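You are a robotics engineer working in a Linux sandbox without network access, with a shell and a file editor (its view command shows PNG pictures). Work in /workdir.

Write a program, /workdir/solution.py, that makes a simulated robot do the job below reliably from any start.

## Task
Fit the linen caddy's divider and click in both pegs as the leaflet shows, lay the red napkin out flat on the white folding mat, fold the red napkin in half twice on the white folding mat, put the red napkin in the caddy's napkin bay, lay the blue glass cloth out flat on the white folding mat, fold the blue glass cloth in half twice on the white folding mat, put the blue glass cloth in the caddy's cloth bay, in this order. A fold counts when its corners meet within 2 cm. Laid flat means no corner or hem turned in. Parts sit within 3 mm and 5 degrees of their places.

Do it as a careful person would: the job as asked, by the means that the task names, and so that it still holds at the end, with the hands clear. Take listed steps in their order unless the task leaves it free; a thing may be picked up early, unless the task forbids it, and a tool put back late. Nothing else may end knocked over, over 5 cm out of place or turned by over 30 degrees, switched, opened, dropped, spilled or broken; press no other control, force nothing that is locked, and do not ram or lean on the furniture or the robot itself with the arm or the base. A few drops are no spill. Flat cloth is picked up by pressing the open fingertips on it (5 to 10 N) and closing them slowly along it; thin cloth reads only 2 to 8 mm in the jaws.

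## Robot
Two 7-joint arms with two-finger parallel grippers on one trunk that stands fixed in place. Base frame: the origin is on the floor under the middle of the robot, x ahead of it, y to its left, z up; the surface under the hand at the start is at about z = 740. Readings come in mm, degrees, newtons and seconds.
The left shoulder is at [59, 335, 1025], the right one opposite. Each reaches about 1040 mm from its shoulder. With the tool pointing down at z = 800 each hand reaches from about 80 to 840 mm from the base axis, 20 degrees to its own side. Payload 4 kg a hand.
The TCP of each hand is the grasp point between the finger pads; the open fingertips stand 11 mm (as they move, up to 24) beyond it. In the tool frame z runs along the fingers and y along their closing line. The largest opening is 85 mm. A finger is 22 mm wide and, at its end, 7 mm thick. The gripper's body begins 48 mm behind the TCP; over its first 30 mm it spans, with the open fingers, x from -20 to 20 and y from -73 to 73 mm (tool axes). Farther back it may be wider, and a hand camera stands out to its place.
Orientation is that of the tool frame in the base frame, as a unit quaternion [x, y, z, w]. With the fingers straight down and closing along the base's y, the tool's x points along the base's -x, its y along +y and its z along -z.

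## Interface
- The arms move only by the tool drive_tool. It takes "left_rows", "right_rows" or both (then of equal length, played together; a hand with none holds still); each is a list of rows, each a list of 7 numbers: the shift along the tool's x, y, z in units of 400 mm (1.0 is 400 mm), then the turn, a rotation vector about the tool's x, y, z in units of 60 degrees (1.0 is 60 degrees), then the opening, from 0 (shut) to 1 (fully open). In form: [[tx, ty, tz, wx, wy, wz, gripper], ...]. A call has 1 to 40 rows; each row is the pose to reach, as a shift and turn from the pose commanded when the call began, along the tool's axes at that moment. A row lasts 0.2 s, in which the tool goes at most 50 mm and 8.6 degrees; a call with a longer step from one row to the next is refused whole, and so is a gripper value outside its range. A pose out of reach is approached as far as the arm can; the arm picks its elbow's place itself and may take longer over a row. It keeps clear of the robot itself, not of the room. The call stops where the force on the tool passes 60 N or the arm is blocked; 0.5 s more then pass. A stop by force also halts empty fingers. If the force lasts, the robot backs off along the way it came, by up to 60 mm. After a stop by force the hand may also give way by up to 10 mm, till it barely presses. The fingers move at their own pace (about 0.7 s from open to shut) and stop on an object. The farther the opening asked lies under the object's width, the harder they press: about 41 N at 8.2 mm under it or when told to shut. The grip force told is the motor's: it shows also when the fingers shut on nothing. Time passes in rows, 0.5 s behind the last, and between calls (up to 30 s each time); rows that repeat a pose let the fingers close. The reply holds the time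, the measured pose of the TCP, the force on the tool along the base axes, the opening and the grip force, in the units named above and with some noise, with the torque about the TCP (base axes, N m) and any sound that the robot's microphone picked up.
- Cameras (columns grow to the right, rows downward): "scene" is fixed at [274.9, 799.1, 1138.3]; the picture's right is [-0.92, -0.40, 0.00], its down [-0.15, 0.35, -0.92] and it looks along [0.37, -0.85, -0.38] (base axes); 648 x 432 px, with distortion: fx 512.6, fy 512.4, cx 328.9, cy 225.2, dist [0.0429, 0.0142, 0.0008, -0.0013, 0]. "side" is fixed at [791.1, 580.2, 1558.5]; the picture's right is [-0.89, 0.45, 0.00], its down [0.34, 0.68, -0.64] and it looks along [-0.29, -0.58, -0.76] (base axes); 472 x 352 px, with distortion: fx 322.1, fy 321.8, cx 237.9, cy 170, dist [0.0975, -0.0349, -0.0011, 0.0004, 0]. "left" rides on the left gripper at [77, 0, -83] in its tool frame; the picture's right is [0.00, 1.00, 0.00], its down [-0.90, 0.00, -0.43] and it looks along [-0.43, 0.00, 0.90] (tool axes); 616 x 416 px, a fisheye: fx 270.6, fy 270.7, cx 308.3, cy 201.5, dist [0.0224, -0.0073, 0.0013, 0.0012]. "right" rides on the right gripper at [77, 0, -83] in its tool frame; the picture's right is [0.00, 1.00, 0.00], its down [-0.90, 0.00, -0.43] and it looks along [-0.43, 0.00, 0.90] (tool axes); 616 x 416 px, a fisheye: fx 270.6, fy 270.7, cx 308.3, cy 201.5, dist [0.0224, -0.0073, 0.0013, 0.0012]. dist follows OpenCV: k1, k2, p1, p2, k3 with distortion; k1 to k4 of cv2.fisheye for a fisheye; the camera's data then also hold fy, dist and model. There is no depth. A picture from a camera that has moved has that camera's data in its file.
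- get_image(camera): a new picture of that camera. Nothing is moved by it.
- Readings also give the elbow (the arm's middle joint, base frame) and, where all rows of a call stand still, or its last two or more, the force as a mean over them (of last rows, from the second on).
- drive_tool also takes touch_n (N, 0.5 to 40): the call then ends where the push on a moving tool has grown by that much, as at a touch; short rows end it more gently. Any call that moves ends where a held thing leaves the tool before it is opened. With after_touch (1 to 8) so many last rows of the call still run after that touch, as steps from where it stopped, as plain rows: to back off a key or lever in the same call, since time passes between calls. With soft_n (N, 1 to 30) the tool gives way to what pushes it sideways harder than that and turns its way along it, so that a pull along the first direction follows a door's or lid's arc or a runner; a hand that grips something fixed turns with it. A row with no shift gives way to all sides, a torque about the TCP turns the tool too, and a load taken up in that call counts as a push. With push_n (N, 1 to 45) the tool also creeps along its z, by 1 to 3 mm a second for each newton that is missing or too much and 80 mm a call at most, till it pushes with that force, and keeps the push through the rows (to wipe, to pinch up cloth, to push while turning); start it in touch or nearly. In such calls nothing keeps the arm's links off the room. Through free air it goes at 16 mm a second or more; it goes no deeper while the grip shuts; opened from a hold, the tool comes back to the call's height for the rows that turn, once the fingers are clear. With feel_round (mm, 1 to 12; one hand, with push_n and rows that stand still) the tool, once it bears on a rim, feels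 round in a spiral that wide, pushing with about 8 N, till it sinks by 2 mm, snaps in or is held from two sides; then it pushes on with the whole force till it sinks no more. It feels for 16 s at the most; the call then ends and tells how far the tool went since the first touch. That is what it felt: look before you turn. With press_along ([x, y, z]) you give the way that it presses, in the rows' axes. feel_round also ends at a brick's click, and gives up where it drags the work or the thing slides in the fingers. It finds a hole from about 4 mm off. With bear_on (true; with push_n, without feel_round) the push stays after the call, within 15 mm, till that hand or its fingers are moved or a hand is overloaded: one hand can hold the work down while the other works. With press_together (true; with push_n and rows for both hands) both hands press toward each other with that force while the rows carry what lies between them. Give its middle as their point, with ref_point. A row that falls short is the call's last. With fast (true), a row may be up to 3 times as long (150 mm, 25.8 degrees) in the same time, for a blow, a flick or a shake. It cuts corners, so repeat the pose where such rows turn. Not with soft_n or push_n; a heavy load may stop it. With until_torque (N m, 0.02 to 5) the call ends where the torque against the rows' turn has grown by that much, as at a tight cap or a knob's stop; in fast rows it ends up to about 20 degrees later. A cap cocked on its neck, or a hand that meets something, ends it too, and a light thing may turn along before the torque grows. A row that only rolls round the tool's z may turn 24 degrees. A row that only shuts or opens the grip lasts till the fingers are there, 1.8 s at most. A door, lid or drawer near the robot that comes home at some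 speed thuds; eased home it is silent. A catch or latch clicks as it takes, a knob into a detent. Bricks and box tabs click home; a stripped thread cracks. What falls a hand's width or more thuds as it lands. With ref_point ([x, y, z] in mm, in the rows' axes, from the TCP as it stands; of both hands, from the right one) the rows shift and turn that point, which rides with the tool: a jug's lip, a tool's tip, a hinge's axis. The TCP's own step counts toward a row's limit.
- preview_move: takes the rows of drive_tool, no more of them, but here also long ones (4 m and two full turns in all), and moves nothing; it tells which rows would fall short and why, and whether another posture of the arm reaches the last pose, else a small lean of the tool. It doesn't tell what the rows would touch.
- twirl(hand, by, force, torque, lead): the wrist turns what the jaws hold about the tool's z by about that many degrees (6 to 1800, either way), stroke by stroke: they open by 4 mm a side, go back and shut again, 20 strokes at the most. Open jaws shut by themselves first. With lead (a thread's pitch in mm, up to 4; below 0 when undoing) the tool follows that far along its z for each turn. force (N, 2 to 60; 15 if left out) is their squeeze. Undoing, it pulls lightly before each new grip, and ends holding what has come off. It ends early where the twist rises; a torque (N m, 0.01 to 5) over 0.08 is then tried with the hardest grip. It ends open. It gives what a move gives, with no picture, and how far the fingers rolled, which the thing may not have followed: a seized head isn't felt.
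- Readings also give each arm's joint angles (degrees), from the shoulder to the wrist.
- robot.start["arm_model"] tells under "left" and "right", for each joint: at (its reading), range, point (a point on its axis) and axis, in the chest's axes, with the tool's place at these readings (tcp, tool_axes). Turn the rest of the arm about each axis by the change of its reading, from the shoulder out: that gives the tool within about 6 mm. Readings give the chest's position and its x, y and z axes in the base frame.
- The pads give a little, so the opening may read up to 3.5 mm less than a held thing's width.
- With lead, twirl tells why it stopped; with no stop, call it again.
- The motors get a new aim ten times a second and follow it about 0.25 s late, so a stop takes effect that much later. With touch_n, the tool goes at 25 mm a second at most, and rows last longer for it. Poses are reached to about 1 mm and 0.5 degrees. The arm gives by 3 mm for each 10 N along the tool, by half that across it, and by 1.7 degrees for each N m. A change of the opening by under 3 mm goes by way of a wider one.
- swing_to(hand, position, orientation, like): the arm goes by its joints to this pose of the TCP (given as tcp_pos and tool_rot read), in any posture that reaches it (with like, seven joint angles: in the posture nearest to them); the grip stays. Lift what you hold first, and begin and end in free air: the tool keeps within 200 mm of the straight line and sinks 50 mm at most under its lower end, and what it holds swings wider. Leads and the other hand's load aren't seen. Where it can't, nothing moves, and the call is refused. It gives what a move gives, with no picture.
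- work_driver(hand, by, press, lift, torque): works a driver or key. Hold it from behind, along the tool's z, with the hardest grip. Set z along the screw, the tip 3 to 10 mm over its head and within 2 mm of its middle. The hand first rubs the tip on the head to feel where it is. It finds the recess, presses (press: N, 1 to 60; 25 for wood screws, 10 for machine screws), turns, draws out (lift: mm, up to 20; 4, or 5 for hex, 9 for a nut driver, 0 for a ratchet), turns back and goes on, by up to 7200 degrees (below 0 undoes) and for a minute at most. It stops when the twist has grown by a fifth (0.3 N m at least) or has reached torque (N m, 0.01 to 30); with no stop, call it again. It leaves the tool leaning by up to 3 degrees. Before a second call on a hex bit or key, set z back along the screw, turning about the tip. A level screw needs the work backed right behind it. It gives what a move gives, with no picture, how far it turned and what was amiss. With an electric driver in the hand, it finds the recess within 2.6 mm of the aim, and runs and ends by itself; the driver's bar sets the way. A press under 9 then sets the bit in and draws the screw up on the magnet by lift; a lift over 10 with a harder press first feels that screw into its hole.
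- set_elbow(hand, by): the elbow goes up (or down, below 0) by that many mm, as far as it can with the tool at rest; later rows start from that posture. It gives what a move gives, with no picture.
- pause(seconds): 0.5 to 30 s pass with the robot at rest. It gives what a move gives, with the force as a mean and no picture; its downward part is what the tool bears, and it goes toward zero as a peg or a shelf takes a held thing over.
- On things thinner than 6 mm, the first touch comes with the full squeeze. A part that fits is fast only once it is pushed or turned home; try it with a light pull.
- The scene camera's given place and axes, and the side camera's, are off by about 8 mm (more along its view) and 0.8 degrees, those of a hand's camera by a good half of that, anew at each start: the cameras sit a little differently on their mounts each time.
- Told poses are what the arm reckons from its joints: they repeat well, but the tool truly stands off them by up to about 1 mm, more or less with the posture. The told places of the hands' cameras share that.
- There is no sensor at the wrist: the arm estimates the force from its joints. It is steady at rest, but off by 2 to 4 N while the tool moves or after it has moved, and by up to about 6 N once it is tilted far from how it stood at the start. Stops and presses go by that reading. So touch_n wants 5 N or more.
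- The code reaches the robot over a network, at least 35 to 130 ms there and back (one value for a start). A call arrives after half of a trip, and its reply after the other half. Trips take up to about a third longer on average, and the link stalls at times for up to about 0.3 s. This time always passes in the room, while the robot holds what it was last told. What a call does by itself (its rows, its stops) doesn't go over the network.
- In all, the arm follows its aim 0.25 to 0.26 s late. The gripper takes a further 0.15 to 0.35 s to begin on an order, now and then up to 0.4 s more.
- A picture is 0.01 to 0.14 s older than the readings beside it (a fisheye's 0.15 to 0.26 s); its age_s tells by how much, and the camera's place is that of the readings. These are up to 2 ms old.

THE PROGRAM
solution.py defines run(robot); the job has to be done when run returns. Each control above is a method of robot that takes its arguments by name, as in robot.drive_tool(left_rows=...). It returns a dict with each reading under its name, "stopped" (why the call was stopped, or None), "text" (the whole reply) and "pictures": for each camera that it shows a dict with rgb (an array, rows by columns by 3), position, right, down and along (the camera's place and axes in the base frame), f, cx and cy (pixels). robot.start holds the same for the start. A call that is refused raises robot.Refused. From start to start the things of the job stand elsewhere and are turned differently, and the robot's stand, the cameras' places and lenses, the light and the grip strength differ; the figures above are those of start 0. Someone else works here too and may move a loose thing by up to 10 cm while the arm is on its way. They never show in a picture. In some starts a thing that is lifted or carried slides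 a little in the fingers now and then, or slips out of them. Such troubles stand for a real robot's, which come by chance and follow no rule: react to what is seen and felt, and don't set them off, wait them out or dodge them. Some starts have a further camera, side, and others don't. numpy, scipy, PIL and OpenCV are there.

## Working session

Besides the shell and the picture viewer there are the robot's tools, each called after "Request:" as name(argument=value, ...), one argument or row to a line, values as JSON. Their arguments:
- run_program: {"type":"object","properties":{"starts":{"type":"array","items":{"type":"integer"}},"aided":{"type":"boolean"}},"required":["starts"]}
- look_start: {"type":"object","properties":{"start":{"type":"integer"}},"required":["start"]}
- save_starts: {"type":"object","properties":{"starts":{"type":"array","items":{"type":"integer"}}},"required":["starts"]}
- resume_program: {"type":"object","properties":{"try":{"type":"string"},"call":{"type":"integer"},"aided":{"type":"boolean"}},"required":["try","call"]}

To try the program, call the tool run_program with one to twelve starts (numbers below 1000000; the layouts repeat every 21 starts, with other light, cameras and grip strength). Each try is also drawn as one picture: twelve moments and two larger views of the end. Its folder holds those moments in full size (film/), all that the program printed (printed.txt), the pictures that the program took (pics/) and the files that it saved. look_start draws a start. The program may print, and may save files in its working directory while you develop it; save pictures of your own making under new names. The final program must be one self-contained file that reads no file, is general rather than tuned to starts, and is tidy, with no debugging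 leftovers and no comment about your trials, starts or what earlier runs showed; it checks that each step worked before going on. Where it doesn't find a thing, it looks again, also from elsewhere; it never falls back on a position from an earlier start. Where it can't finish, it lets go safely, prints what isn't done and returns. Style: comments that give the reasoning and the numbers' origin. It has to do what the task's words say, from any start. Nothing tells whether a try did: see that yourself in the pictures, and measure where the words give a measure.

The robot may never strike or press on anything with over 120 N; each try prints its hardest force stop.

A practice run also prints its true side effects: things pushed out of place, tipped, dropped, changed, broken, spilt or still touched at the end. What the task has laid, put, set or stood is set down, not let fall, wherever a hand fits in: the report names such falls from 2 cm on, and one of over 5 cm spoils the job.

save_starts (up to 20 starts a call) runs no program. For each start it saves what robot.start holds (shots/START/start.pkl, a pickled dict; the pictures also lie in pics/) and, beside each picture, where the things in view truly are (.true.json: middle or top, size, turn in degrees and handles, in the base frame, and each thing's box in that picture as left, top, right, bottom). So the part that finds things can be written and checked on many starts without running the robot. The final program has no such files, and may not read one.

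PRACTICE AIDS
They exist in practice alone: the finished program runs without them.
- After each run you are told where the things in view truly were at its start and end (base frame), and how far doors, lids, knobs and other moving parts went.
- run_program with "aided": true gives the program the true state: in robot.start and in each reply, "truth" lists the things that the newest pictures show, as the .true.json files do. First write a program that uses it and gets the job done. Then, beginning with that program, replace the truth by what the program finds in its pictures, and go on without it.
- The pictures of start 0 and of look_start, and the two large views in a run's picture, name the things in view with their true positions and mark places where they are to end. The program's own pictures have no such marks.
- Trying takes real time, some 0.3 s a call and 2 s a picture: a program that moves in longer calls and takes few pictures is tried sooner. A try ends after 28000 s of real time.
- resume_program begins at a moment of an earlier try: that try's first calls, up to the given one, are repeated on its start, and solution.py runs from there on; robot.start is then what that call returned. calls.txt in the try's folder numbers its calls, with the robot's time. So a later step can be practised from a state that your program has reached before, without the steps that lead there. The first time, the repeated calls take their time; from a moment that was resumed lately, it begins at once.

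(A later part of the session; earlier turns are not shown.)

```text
truly, at the end (base frame, mm): caddy divider middle [625.0, -135.0, 779.0], turned -90.0 degrees; red marker peg middle [324.0, -749.0, 750.0], turned -38.0 degrees; blue marker peg middle [277.0, -702.0, 750.0], turned -64.0 degrees; red napkin middle [398.0, -153.0, 755.0], its own corners [[447.0, -229.0, 742.0], [455.0, -155.0, 742.0], [458.0, -236.0, 760.0], [459.0, -234.0, 755.0]], 24% lying open; white folding mat top [397.0, -135.0, 742.0], turned 90.0 degrees; caddy's napkin bay top [339.0, 153.0, 744.0], turned 90.0 degrees; blue glass cloth middle [491.0, -562.0, 762.0], its own corners [[421.0, -561.0, 743.0], [460.0, -624.0, 741.0], [542.0, -614.0, 741.0], [477.0, -540.0, 741.0]], 23% lying open; caddy's cloth bay top [535.0, 153.0, 744.0], turned 90.0 degrees; test strip case middle [464.0, 445.0, 748.0], turned 5.0 degrees; brown mailer right inner wall middle [362.0, 552.0, 741.0], turned to 0.0 degrees (shut 90.0, open 0.0); brown mailer right back ear middle [449.0, 641.0, 741.0], turned to 0.0 degrees (shut 90.0, open 0.0); brown mailer right wall top middle [362.0, 589.0, 741.0], turned to 0.0 degrees (shut 90.0, open 0.0); brown mailer right lid wing middle [537.0, 647.0, 741.0], turned to 0.0 degrees (shut 90.0, open 0.0); brown mailer right outer wall middle [362.0, 627.0, 741.0], turned to -0.0 degrees (shut 90.0, open 0.0); descaler carton middle [339.0, 440.0, 749.0], turned -4.0 degrees; brown mailer right front ear middle [275.0, 641.0, 741.0], turned to -0.0 degrees (shut 90.0, open 0.0)
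truly, parts that move: brown mailer right inner wall turns from 90 (shut) to 0 (open) degrees: 0 at the start, 0 to 0 on the way, 0 at the end; brown mailer right lid wing turns from 90 (shut) to 0 (open) degrees: 0 at the start, 0 to 0 on the way, 0 at the end; brown mailer right back ear turns from 90 (shut) to 0 (open) degrees: 0 at the start, 0 to 0 on the way, 0 at the end; brown mailer right wall top turns from 90 (shut) to 0 (open) degrees: 0 at the start, 0 to 0 on the way, 0 at the end; brown mailer right outer wall turns from 90 (shut) to 0 (open) degrees: -0 at the start, -0 to -0 on the way, -0 at the end; brown mailer lid turns from 90 (shut) to 0 (open) degrees: -0 at the start, -0 to -0 on the way, -0 at the end; brown mailer right front ear turns from 90 (shut) to 0 (open) degrees: -0 at the start, -0 to -0 on the way, -0 at the end; brown mailer back wall turns from 90 (shut) to 0 (open) degrees: -0 at the start, -0 to -0 on the way, -0 at the end

start 3137: the program ran to its end; ended at 343 s after 146 calls; force stops 5, the hardest at 73 N; side effects: none; picture: runs/075_start3137/film.png
truly, at the start (base frame, mm): caddy divider middle [718.0, -96.0, 779.0], turned -89.0 degrees; red marker peg middle [721.0, -231.0, 754.0], turned 170.0 degrees; blue marker peg middle [798.0, -93.0, 754.0], turned -102.0 degrees; red napkin middle [448.0, -378.0, 759.0], its own corners [[470.0, -390.0, 741.0], [373.0, -298.0, 741.0], [367.0, -342.0, 741.0], [442.0, -426.0, 741.0]], 25% lying open; white folding mat top [498.0, -85.0, 742.0], turned 90.0 degrees; caddy's napkin bay top [439.0, 203.0, 744.0], turned 90.0 degrees; blue glass cloth middle [591.0, -512.0, 762.0], its own corners [[521.0, -511.0, 743.0], [561.0, -574.0, 741.0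], [643.0, -564.0, 741.0], [577.0, -490.0, 741.0]], 23% lying open; caddy's cloth bay top [635.0, 203.0, 744.0], turned 90.0 degrees; linen caddy middle [537.0, 216.0, 760.0], turned 0.0 degrees
truly, at the end (base frame, mm): caddy divider middle [758.0, -54.0, 779.0], turned -79.0 degrees; red marker peg middle [721.0, -231.0, 754.0], turned 170.0 degrees; blue marker peg middle [820.0, -20.0, 750.0], turned -73.0 degrees; red napkin middle [449.0, -378.0, 759.0], its own corners [[470.0, -390.0, 741.0], [372.0, -299.0, 741.0], [367.0, -342.0, 741.0], [442.0, -426.0, 741.0]], 26% lying open; white folding mat top [498.0, -85.0, 742.0], turned 90.0 degrees; caddy's napkin bay top [568.0, -104.0, 748.0], turned -152.0 degrees; blue glass cloth middle [491.0, -102.0, 744.0], its own corners [[317.0, 28.0, 747.0], [371.0, -222.0, 743.0], [651.0, -221.0, 750.0], [625.0, 45.0, 744.0]], 93% lying open; caddy's cloth bay top [477.0, 70.0, 747.0], turned -152.0 degrees; descaler carton middle [439.0, 490.0, 749.0], turned -4.0 degrees; brown mailer right inner wall middle [462.0, 602.0, 741.0], turned to 0.0 degrees (shut 90.0, open 0.0); test strip case middle [564.0, 495.0, 748.0], turned 5.0 degrees; brown mailer right wall top middle [462.0, 639.0, 741.0], turned to 0.0 degrees (shut 90.0, open 0.0); brown mailer right outer wall middle [462.0, 677.0, 741.0], turned to -0.0 degrees (shut 90.0, open 0.0); brown mailer right back ear middle [549.0, 691.0, 741.0], turned to 0.0 degrees (shut 90.0, open 0.0); brown mailer right front ear middle [375.0, 691.0, 741.0], turned to -0.0 degrees (shut 90.0, open 0.0); brown mailer right lid wing middle [637.0, 698.0, 741.0], turned to 0.0 degrees (shut 90.0, open 0.0)
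truly, parts that move: brown mailer right inner wall turns from 90 (shut) to 0 (open) degrees: 0 at the start, 0 to 0 on the way, 0 at the end; brown mailer right wall top turns from 90 (shut) to 0 (open) degrees: 0 at the start, 0 to 0 on the way, 0 at the end; brown mailer right outer wall turns from 90 (shut) to 0 (open) degrees: -0 at the start, -0 to -0 on the way, -0 at the end; brown mailer right back ear turns from 90 (shut) to 0 (open) degrees: 0 at the start, 0 to 0 on the way, 0 at the end; brown mailer right front ear turns from 90 (shut) to 0 (open) degrees: -0 at the start, -0 to -0 on the way, -0 at the end; brown mailer right lid wing turns from 90 (shut) to 0 (open) degrees: 0 at the start, 0 to 0 on the way, 0 at the end

start 3166: the program ran to its end; ended at 635 s after 307 calls; force stops 0; side effects: none; picture: runs/075_start3166/film.png
truly, at the start (base frame, mm): caddy divider middle [674.0, 15.0, 779.0], turned -90.0 degrees; red marker peg middle [752.0, -23.0, 754.0], turned -85.0 degrees; blue marker peg middle [514.0, -17.0, 756.0], turned -7.0 degrees; red napkin middle [398.0, -278.0, 759.0], its own corners [[420.0, -290.0, 741.0], [323.0, -198.0, 741.0], [317.0, -242.0, 741.0], [392.0, -326.0, 741.0]], 25% lying open; white folding mat top [447.0, 15.0, 742.0], turned 90.0 degrees; caddy's napkin bay top [389.0, 303.0, 744.0], turned 90.0 degrees; blue glass cloth middle [541.0, -412.0, 762.0], its own corners [[471.0, -411.0, 743.0], [511.0, -474.0, 741.0], [593.0, -464.0, 741.0], [527.0, -390.0, 741.0]], 23% lying open; caddy's cloth bay top [585.0, 303.0, 744.0], turned 90.0 degrees; parts holder middle [657.0, 15.0, 754.0], turned -90.0 degrees; linen caddy middle [487.0, 316.0, 760.0], turned 0.0 degrees
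truly, at the end (base frame, mm): caddy divider middle [674.0, 15.0, 779.0], turned -90.0 degrees; red marker peg middle [752.0, -23.0, 754.0], turned -85.0 degrees; blue marker peg middle [333.0, -634.0, 750.0], turned 15.0 degrees; red napkin middle [454.0, 22.0, 753.0], its own corners [[366.0, -28.0, 743.0], [416.0, -33.0, 759.0], [406.0, -61.0, 743.0], [374.0, -40.0, 743.0]], 22% lying open; white folding mat top [447.0, 15.0, 742.0], turned 90.0 degrees; caddy's napkin bay top [389.0, 303.0, 744.0], turned 90.0 degrees; blue glass cloth middle [541.0, -412.0, 762.0], its own corners [[471.0, -411.0, 743.0], [511.0, -474.0, 741.0], [593.0, -464.0, 741.0], [527.0, -390.0, 741.0]], 23% lying open; caddy's cloth bay top [585.0, 303.0, 744.0], turned 90.0 degrees; test strip case middle [514.0, 595.0, 748.0], turned 5.0 degrees; descaler carton middle [389.0, 590.0, 749.0], turned -4.0 degrees; brown mailer right inner wall middle [412.0, 702.0, 741.0], turned to 0.0 degrees (shut 90.0, open 0.0); linen caddy middle [487.0, 316.0, 760.0], turned 0.0 degrees; brown mailer right wall top middle [412.0, 739.0, 741.0], turned to 0.0 degrees (shut 90.0, open 0.0); brown mailer right outer wall middle [412.0, 777.0, 741.0], turned to -0.0 degrees (shut 90.0, open 0.0); brown mailer right back ear middle [499.0, 791.0, 741.0], turned to 0.0 degrees (shut 90.0, open 0.0); brown mailer right lid wing middle [587.0, 798.0, 741.0], turned to 0.0 degrees (shut 90.0, open 0.0)
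truly, parts that move: brown mailer right inner wall turns from 90 (shut) to 0 (open) degrees: 0 at the start, 0 to 0 on the way, 0 at the end; brown mailer right wall top turns from 90 (shut) to 0 (open) degrees: 0 at the start, 0 to 0 on the way, 0 at the end; brown mailer right outer wall turns from 90 (shut) to 0 (open) degrees: -0 at the start, -0 to -0 on the way, -0 at the end; brown mailer right back ear turns from 90 (shut) to 0 (open) degrees: 0 at the start, 0 to 0 on the way, 0 at the end; brown mailer right lid wing turns from 90 (shut) to 0 (open) degrees: 0 at the start, 0 to 0 on the way, 0 at the end; brown mailer right front ear turns from 90 (shut) to 0 (open) degrees: -0 at the start, -0 to -0 on the way, -0 at the end

start 3175: the program ran to its end; ended at 513 s after 234 calls; force stops 0; side effects: none; picture: runs/075_start3175/film.png
truly, at the start (base frame, mm): caddy divider middle [725.0, -135.0, 779.0], turned -90.0 degrees; red marker peg middle [612.0, -267.0, 756.0], turned 0.0 degrees; blue marker peg middle [779.0, 4.0, 754.0], turned -92.0 degrees; red napkin middle [448.0, -428.0, 759.0], its own corners [[470.0, -440.0, 741.0], [373.0, -348.0, 741.0], [367.0, -392.0, 741.0], [442.0, -476.0, 741.0]], 25% lying open; white folding mat top [498.0, -135.0, 742.0], turned 90.0 degrees; caddy's napkin bay top [439.0, 153.0, 744.0], turned 90.0 degrees; blue glass cloth middle [591.0, -562.0, 762.0], its own corners [[521.0, -561.0, 743.0], [561.0, -624.0, 741.0], [643.0, -614.0, 741.0], [577.0, -540.0, 741.0]], 23% lying open; caddy's cloth bay top [635.0, 153.0, 744.0], turned 90.0 degrees; linen caddy middle [537.0, 166.0, 760.0], turned 0.0 degrees; parts holder middle [708.0, -135.0, 754.0], turned -90.0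 degrees; leaflet middle [932.0, -40.0, 873.0], turned -95.0 degrees
truly, at the end (base frame, mm): caddy divider middle [725.0, -135.0, 779.0], turned -90.0 degrees; red marker peg middle [419.0, -654.0, 750.0], turned 0.0 degrees; blue marker peg middle [779.0, 4.0, 754.0], turned -92.0 degrees; red napkin middle [449.0, -428.0, 759.0], its own corners [[470.0, -440.0, 741.0], [372.0, -349.0, 741.0], [367.0, -392.0, 741.0], [442.0, -476.0, 741.0]], 26% lying open; white folding mat top [498.0, -135.0, 742.0], turned 90.0 degrees; caddy's napkin bay top [439.0, 153.0, 744.0], turned 90.0 degrees; blue glass cloth middle [508.0, -149.0, 753.0], its own corners [[404.0, -91.0, 750.0], [441.0, -69.0, 744.0], [431.0, -74.0, 744.0], [505.0, -175.0, 751.0]], 28% lying open; caddy's cloth bay top [635.0, 153.0, 744.0], turned 90.0 degrees; linen caddy middle [537.0, 166.0, 760.0], turned 0.0 degrees; parts holder middle [708.0, -135.0, 754.0], turned -90.0 degrees
truly, parts that move: brown mailer right inner wall turns from 90 (shut) to 0 (open) degrees: 0 at the start, 0 to 0 on the way, 0 at the end; brown mailer right wall top turns from 90 (shut) to 0 (open) degrees: 0 at the start, 0 to 0 on the way, 0 at the end; brown mailer right outer wall turns from 90 (shut) to 0 (open) degrees: -0 at the start, -0 to -0 on the way, -0 at the end; brown mailer right back ear turns from 90 (shut) to 0 (open) degrees: 0 at the start, 0 to 0 on the way, 0 at the end; brown mailer right front ear turns from 90 (shut) to 0 (open) degrees: -0 at the start, -0 to -0 on the way, -0 at the end; brown mailer right lid wing turns from 90 (shut) to 0 (open) degrees: 0 at the start, 0 to 0 on the way, 0 at the end; brown mailer back wall turns from 90 (shut) to 0 (open) degrees: -0 at the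 start, -0 to -0 on the way, -0 at the end

start 3195: the program ran to its end; ended at 590 s after 279 calls; force stops 0; side effects: none; picture: runs/075_start3195/film.png
truly, at the start (base frame, mm): caddy divider middle [685.0, -76.0, 779.0], turned -94.0 degrees; red marker peg middle [747.0, -62.0, 754.0], turned 161.0 degrees; blue marker peg middle [669.0, 115.0, 754.0], turned 66.0 degrees; red napkin middle [398.0, -328.0, 759.0], its own corners [[420.0, -340.0, 741.0], [323.0, -248.0, 741.0], [317.0, -292.0, 741.0], [392.0, -376.0, 741.0]], 25% lying open; white folding mat top [448.0, -35.0, 742.0], turned 90.0 degrees; caddy's napkin bay top [389.0, 253.0, 744.0], turned 90.0 degrees; blue glass cloth middle [541.0, -462.0, 762.0], its own corners [[471.0, -461.0, 743.0], [511.0, -524.0, 741.0], [593.0, -514.0, 741.0], [527.0, -440.0, 741.0]], 23% lying open; caddy's cloth bay top [585.0, 253.0, 744.0], turned 90.0 degrees; linen caddy middle [487.0, 266.0, 760.0], turned 0.0 degrees; parts holder middle [668.0, -74.0, 754.0], turned -94.0 degrees; leaflet middle [884.0, -2.0, 873.0], turned -89.0 degrees
truly, at the end (base frame, mm): caddy divider middle [685.0, -76.0, 779.0], turned -94.0 degrees; red marker peg middle [747.0, -62.0, 754.0], turned 161.0 degrees; blue marker peg middle [669.0, 115.0, 754.0], turned 66.0 degrees; red napkin middle [431.0, -86.0, 756.0], its own corners [[342.0, -130.0, 744.0], [506.0, -14.0, 750.0], [416.0, -95.0, 743.0], [399.0, -96.0, 742.0]], 28% lying open; white folding mat top [448.0, -35.0, 742.0], turned 90.0 degrees; caddy's napkin bay top [389.0, 253.0, 744.0], turned 90.0 degrees; blue glass cloth middle [541.0, -462.0, 762.0], its own corners [[471.0, -461.0, 743.0], [511.0, -524.0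, 741.0], [593.0, -514.0, 741.0], [527.0, -440.0, 741.0]], 23% lying open; caddy's cloth bay top [585.0, 253.0, 744.0], turned 90.0 degrees; test strip case middle [514.0, 545.0, 748.0], turned 5.0 degrees; descaler carton middle [389.0, 540.0, 749.0], turned -4.0 degrees; brown mailer right inner wall middle [412.0, 652.0, 741.0], turned to 0.0 degrees (shut 90.0, open 0.0); brown mailer right wall top middle [412.0, 689.0, 741.0], turned to 0.0 degrees (shut 90.0, open 0.0); brown mailer right outer wall middle [412.0, 727.0, 741.0], turned to -0.0 degrees (shut 90.0, open 0.0); brown mailer right back ear middle [499.0, 741.0, 741.0], turned to 0.0 degrees (shut 90.0, open 0.0); brown mailer right lid wing middle [587.0, 748.0, 741.0], turned to 0.0 degrees (shut 90.0, open 0.0); brown mailer right front ear middle [325.0, 741.0, 741.0], turned to -0.0 degrees (shut 90.0, open 0.0)
truly, parts that move: brown mailer right inner wall turns from 90 (shut) to 0 (open) degrees: 0 at the start, 0 to 0 on the way, 0 at the end; brown mailer right wall top turns from 90 (shut) to 0 (open) degrees: 0 at the start, 0 to 0 on the way, 0 at the end; brown mailer right outer wall turns from 90 (shut) to 0 (open) degrees: -0 at the start, -0 to -0 on the way, -0 at the end; brown mailer right back ear turns from 90 (shut) to 0 (open) degrees: 0 at the start, 0 to 0 on the way, 0 at the end; brown mailer right lid wing turns from 90 (shut) to 0 (open) degrees: 0 at the start, 0 to 0 on the way, 0 at the end; brown mailer right front ear turns from 90 (shut) to 0 (open) degrees: -0 at the start, -0 to -0 on the way, -0 at the end

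start 3230: the program ran to its end; ended at 598 s after 281 calls; force stops 0; side effects: glass cloth is still touched; picture: runs/075_start3230/film.png
truly, at the start (base frame, mm): caddy divider middle [777.0, -136.0, 779.0], turned -93.0 degrees; red marker peg middle [601.0, -160.0, 756.0], turned 90.0 degrees; blue marker peg middle [607.0, -222.0, 756.0], turned -49.0 degrees; red napkin middle [498.0, -428.0, 759.0], its own corners [[520.0, -440.0, 741.0], [422.0, -348.0, 741.0], [417.0, -392.0, 741.0], [492.0, -477.0, 741.0]], 25% lying open; white folding mat top [547.0, -135.0, 742.0], turned 90.0 degrees; caddy's napkin bay top [489.0, 153.0, 744.0], turned 90.0 degrees; blue glass cloth middle [641.0, -562.0, 762.0], its own corners [[571.0, -561.0, 743.0], [610.0, -624.0, 741.0], [692.0, -614.0, 741.0], [627.0, -540.0, 741.0]], 23% lying open; caddy's cloth bay top [685.0, 153.0, 744.0], turned 90.0 degrees; linen caddy middle [587.0, 165.0, 760.0], turned 0.0 degrees
truly, at the end (base frame, mm): caddy divider middle [777.0, -136.0, 779.0], turned -93.0 degrees; red marker peg middle [502.0, -787.0, 750.0], turned 44.0 degrees; blue marker peg middle [464.0, -658.0, 754.0], turned 46.0 degrees; red napkin middle [499.0, -428.0, 759.0], its own corners [[520.0, -440.0, 741.0], [422.0, -348.0, 741.0], [417.0, -392.0, 741.0], [492.0, -477.0, 741.0]], 26% lying open; white folding mat top [547.0, -135.0, 742.0], turned 90.0 degrees; caddy's napkin bay top [489.0, 153.0, 744.0], turned 90.0 degrees; blue glass cloth middle [541.0, -181.0, 759.0], its own corners [[578.0, -174.0, 751.0], [472.0, -225.0, 750.0], [548.0, -172.0, 745.0], [468.0, -256.0, 769.0]], 26% lying open; caddy's cloth bay top [685.0, 153.0, 744.0], turned 90.0 degrees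; brown mailer right inner wall middle [512.0, 552.0, 741.0], turned to 0.0 degrees (shut 90.0, open 0.0); brown mailer right wall top middle [512.0, 589.0, 741.0], turned to 0.0 degrees (shut 90.0, open 0.0); descaler carton middle [489.0, 440.0, 749.0], turned -4.0 degrees; brown mailer right outer wall middle [512.0, 627.0, 741.0], turned to -0.0 degrees (shut 90.0, open 0.0); brown mailer right front ear middle [425.0, 641.0, 741.0], turned to -0.0 degrees (shut 90.0, open 0.0); test strip case middle [614.0, 445.0, 748.0], turned 5.0 degrees; brown mailer right back ear middle [599.0, 641.0, 741.0], turned to 0.0 degrees (shut 90.0, open 0.0); parts holder middle [760.0, -136.0, 754.0], turned -93.0 degrees
truly, parts that move: brown mailer right inner wall turns from 90 (shut) to 0 (open) degrees: 0 at the start, 0 to 0 on the way, 0 at the end; brown mailer right wall top turns from 90 (shut) to 0 (open) degrees: 0 at the start, 0 to 0 on the way, 0 at the end; brown mailer right outer wall turns from 90 (shut) to 0 (open) degrees: -0 at the start, -0 to -0 on the way, -0 at the end; brown mailer right front ear turns from 90 (shut) to 0 (open) degrees: -0 at the start, -0 to -0 on the way, -0 at the end; brown mailer right back ear turns from 90 (shut) to 0 (open) degrees: 0 at the start, 0 to 0 on the way, 0 at the end

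start 3247: the program ran to its end; ended at 240 s after 111 calls; force stops 0; side effects: table napkin is still touched; picture: runs/075_start3247/film.png
truly, at the start (base frame, mm): caddy divider middle [687.0, -114.0, 779.0], turned -94.0 degrees; red marker peg middle [701.0, -278.0, 754.0], turned -161.0 degrees; blue marker peg middle [740.0, -220.0, 754.0], turned 172.0 degrees; red napkin middle [398.0, -428.0, 759.0], its own corners [[420.0, -440.0, 741.0], [322.0, -348.0, 741.0], [317.0, -392.0, 741.0], [392.0, -477.0, 741.0]], 25% lying open; white folding mat top [447.0, -135.0, 742.0], turned 90.0 degrees; caddy's napkin bay top [389.0, 153.0, 744.0], turned 90.0 degrees; blue glass cloth middle [541.0, -562.0, 762.0], its own corners [[471.0, -561.0, 743.0], [510.0, -624.0, 741.0], [592.0, -614.0, 741.0], [527.0, -540.0, 741.0]], 23% lying open; caddy's cloth bay top [585.0, 153.0, 744.0], turned 90.0 degrees; test strip case middle [514.0, 445.0, 748.0], turned 5.0 degrees; brown mailer right inner wall middle [412.0, 552.0, 741.0], turned to 0.0 degrees (shut 90.0, open 0.0); descaler carton middle [389.0, 440.0, 749.0], turned -4.0 degrees; brown mailer right wall top middle [412.0, 589.0, 741.0], turned to 0.0 degrees (shut 90.0, open 0.0); brown mailer right back ear middle [499.0, 641.0, 741.0], turned to 0.0 degrees (shut 90.0, open 0.0); brown mailer right outer wall middle [412.0, 627.0, 741.0], turned to -0.0 degrees (shut 90.0, open 0.0); brown mailer right lid wing middle [587.0, 647.0, 741.0], turned to 0.0 degrees (shut 90.0, open 0.0); brown mailer right front ear middle [325.0, 641.0, 741.0], turned to -0.0 degrees (shut 90.0, open 0.0)
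truly, at the end (base frame, mm): caddy divider middle [687.0, -114.0, 779.0], turned -94.0 degrees; red marker peg middle [701.0, -278.0, 754.0], turned -161.0 degrees; blue marker peg middle [740.0, -220.0, 754.0], turned 172.0 degrees; red napkin middle [454.0, -149.0, 745.0], its own corners [[310.0, 5.0, 752.0], [577.0, -26.0, 761.0], [569.0, -266.0, 743.0], [303.0, -288.0, 743.0]], 92% lying open; white folding mat top [447.0, -135.0, 742.0], turned 90.0 degrees; caddy's napkin bay top [389.0, 153.0, 744.0], turned 90.0 degrees; blue glass cloth middle [541.0, -562.0, 762.0], its own corners [[471.0, -561.0, 743.0], [510.0, -624.0, 741.0], [592.0, -614.0, 741.0], [527.0, -540.0, 741.0]], 23% lying open; caddy's cloth bay top [585.0, 153.0, 744.0], turned 90.0 degrees; parts holder middle [670.0, -113.0, 754.0], turned -94.0 degrees; linen caddy middle [487.0, 165.0, 760.0], turned 0.0 degrees; leaflet middle [885.0, -145.0, 873.0], turned -89.0 degrees
truly, parts that move: brown mailer right inner wall turns from 90 (shut) to 0 (open) degrees: 0 at the start, 0 to 0 on the way, 0 at the end; brown mailer right wall top turns from 90 (shut) to 0 (open) degrees: 0 at the start, 0 to 0 on the way, 0 at the end; brown mailer right back ear turns from 90 (shut) to 0 (open) degrees: 0 at the start, 0 to 0 on the way, 0 at the end; brown mailer right outer wall turns from 90 (shut) to 0 (open) degrees: -0 at the start, -0 to -0 on the way, -0 at the end; brown mailer right lid wing turns from 90 (shut) to 0 (open) degrees: 0 at the start, 0 to 0 on the way, 0 at the end; brown mailer right front ear turns from 90 (shut) to 0 (open) degrees: -0 at the start, -0 to -0 on the way, -0 at the end

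start 3269: the program ran to its end; ended at 660 s after 277 calls; force stops 0; side effects: none; picture: runs/075_start3269/film.png
truly, at the start (base frame, mm): caddy divider middle [784.0, 15.0, 779.0], turned -98.0 degrees; red marker peg middle [648.0, -79.0, 756.0], turned -107.0 degrees; blue marker peg middle [809.0, -179.0, 754.0], turned 153.0 degrees; red napkin middle [498.0, -328.0, 759.0], its own corners [[520.0, -340.0, 741.0], [423.0, -248.0, 741.0], [417.0, -292.0, 741.0], [492.0, -376.0, 741.0]], 25% lying open; white folding mat top [548.0, -35.0, 742.0], turned 90.0 degrees; caddy's napkin bay top [489.0, 253.0, 744.0], turned 90.0 degrees; blue glass cloth middle [641.0, -462.0, 762.0], its own corners [[571.0, -461.0, 743.0], [611.0, -524.0, 741.0], [693.0, -514.0, 741.0], [627.0, -440.0, 741.0]], 23% lying open; caddy's cloth bay top [685.0, 253.0, 744.0], turned 90.0 degrees; linen caddy middle [587.0, 266.0, 760.0], turned 0.0 degrees; parts holder middle [767.0, 17.0, 754.0], turned -98.0 degrees
truly, at the end (base frame, mm): caddy divider middle [784.0, 15.0, 779.0], turned -98.0 degrees; red marker peg middle [719.0, -27.0, 752.0], turned 34.0 degrees; blue marker peg middle [809.0, -179.0, 754.0], turned 153.0 degrees; red napkin middle [498.0, -328.0, 759.0], its own corners [[520.0, -340.0, 741.0], [422.0, -248.0, 741.0], [417.0, -292.0, 741.0], [492.0, -376.0, 741.0]], 25% lying open; white folding mat top [548.0, -35.0, 742.0], turned 90.0 degrees; caddy's napkin bay top [489.0, 253.0, 744.0], turned 90.0 degrees; blue glass cloth middle [564.0, -57.0, 747.0], its own corners [[461.0, -91.0, 744.0], [513.0, -128.0, 744.0], [477.0, -102.0, 743.0], [516.0, -114.0, 743.0]], 29% lying open; caddy's cloth bay top [685.0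, 253.0, 744.0], turned 90.0 degrees; descaler carton middle [489.0, 540.0, 749.0], turned -4.0 degrees; brown mailer right inner wall middle [512.0, 652.0, 741.0], turned to 0.0 degrees (shut 90.0, open 0.0); test strip case middle [614.0, 545.0, 748.0], turned 5.0 degrees; brown mailer right wall top middle [512.0, 689.0, 741.0], turned to 0.0 degrees (shut 90.0, open 0.0); brown mailer right outer wall middle [512.0, 727.0, 741.0], turned to -0.0 degrees (shut 90.0, open 0.0); brown mailer right front ear middle [425.0, 741.0, 741.0], turned to -0.0 degrees (shut 90.0, open 0.0); brown mailer right back ear middle [599.0, 741.0, 741.0], turned to 0.0 degrees (shut 90.0, open 0.0); linen caddy middle [587.0, 266.0, 760.0], turned 0.0 degrees
truly, parts that move: brown mailer right inner wall turns from 90 (shut) to 0 (open) degrees: 0 at the start, 0 to 0 on the way, 0 at the end; brown mailer right wall top turns from 90 (shut) to 0 (open) degrees: 0 at the start, 0 to 0 on the way, 0 at the end; brown mailer right outer wall turns from 90 (shut) to 0 (open) degrees: -0 at the start, -0 to -0 on the way, -0 at the end; brown mailer right front ear turns from 90 (shut) to 0 (open) degrees: -0 at the start, -0 to -0 on the way, -0 at the end; brown mailer right back ear turns from 90 (shut) to 0 (open) degrees: 0 at the start, 0 to 0 on the way, 0 at the end; brown mailer right lid wing turns from 90 (shut) to 0 (open) degrees: 0 at the start, 0 to 0 on the way, 0 at the end

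start 3295: the program ran to its end; ended at 614 s after 295 calls; force stops 0; side effects: none; picture: runs/075_start3295/film.png
truly, at the start (base frame, mm): caddy divider middle [675.0, -85.0, 779.0], turned -90.0 degrees; red marker peg middle [739.0, 128.0, 754.0], turned 74.0 degrees; blue marker peg middle [525.0, -118.0, 756.0], turned -27.0 degrees; red napkin middle [398.0, -378.0, 759.0], its own corners [[420.0, -390.0, 741.0], [323.0, -298.0, 741.0], [317.0, -342.0, 741.0], [392.0, -426.0, 741.0]], 25% lying open; white folding mat top [448.0, -85.0, 742.0], turned 90.0 degrees; caddy's napkin bay top [389.0, 203.0, 744.0], turned 90.0 degrees; blue glass cloth middle [541.0, -512.0, 762.0], its own corners [[471.0, -511.0, 743.0], [511.0, -574.0, 741.0], [593.0, -564.0, 741.0], [527.0, -490.0, 741.0]], 23% lying open; caddy's cloth bay top [585.0, 203.0, 744.0], turned 90.0 degrees; parts holder middle [658.0, -85.0, 754.0], turned -90.0 degrees; linen caddy middle [487.0, 216.0, 760.0], turned 0.0 degrees; leaflet middle [878.0, -129.0, 873.0], turned -82.0 degrees
truly, at the end (base frame, mm): caddy divider middle [675.0, -85.0, 779.0], turned -90.0 degrees; red marker peg middle [739.0, 128.0, 754.0], turned 74.0 degrees; blue marker peg middle [365.0, -732.0, 750.0], turned -6.0 degrees; red napkin middle [450.0, -94.0, 753.0], its own corners [[362.0, -32.0, 767.0], [383.0, -25.0, 763.0], [415.0, -36.0, 747.0], [414.0, -94.0, 743.0]], 24% lying open; white folding mat top [448.0, -85.0, 742.0], turned 90.0 degrees; caddy's napkin bay top [389.0, 203.0, 744.0], turned 90.0 degrees; blue glass cloth middle [541.0, -512.0, 762.0], its own corners [[471.0, -511.0, 743.0], [511.0, -574.0, 741.0], [593.0, -564.0, 741.0], [527.0, -490.0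, 741.0]], 23% lying open; caddy's cloth bay top [585.0, 203.0, 744.0], turned 90.0 degrees; test strip case middle [514.0, 495.0, 748.0], turned 5.0 degrees; descaler carton middle [389.0, 490.0, 749.0], turned -4.0 degrees; brown mailer right inner wall middle [412.0, 602.0, 741.0], turned to 0.0 degrees (shut 90.0, open 0.0); brown mailer right wall top middle [412.0, 639.0, 741.0], turned to 0.0 degrees (shut 90.0, open 0.0); brown mailer right outer wall middle [412.0, 677.0, 741.0], turned to -0.0 degrees (shut 90.0, open 0.0); brown mailer right back ear middle [499.0, 691.0, 741.0], turned to 0.0 degrees (shut 90.0, open 0.0); brown mailer right lid wing middle [587.0, 698.0, 741.0], turned to 0.0 degrees (shut 90.0, open 0.0); brown mailer right front ear middle [325.0, 691.0, 741.0], turned to -0.0 degrees (shut 90.0, open 0.0)
truly, parts that move: brown mailer right inner wall turns from 90 (shut) to 0 (open) degrees: 0 at the start, 0 to 0 on the way, 0 at the end; brown mailer right wall top turns from 90 (shut) to 0 (open) degrees: 0 at the start, 0 to 0 on the way, 0 at the end; brown mailer right outer wall turns from 90 (shut) to 0 (open) degrees: -0 at the start, -0 to -0 on the way, -0 at the end; brown mailer right back ear turns from 90 (shut) to 0 (open) degrees: 0 at the start, 0 to 0 on the way, 0 at the end; brown mailer right lid wing turns from 90 (shut) to 0 (open) degrees: 0 at the start, 0 to 0 on the way, 0 at the end; brown mailer right front ear turns from 90 (shut) to 0 (open) degrees: -0 at the start, -0 to -0 on the way, -0 at the end; brown mailer back wall turns from 90 (shut) to 0 (open) degrees: -0 at the start, -0 to -0 on the way, -0 at the end
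```

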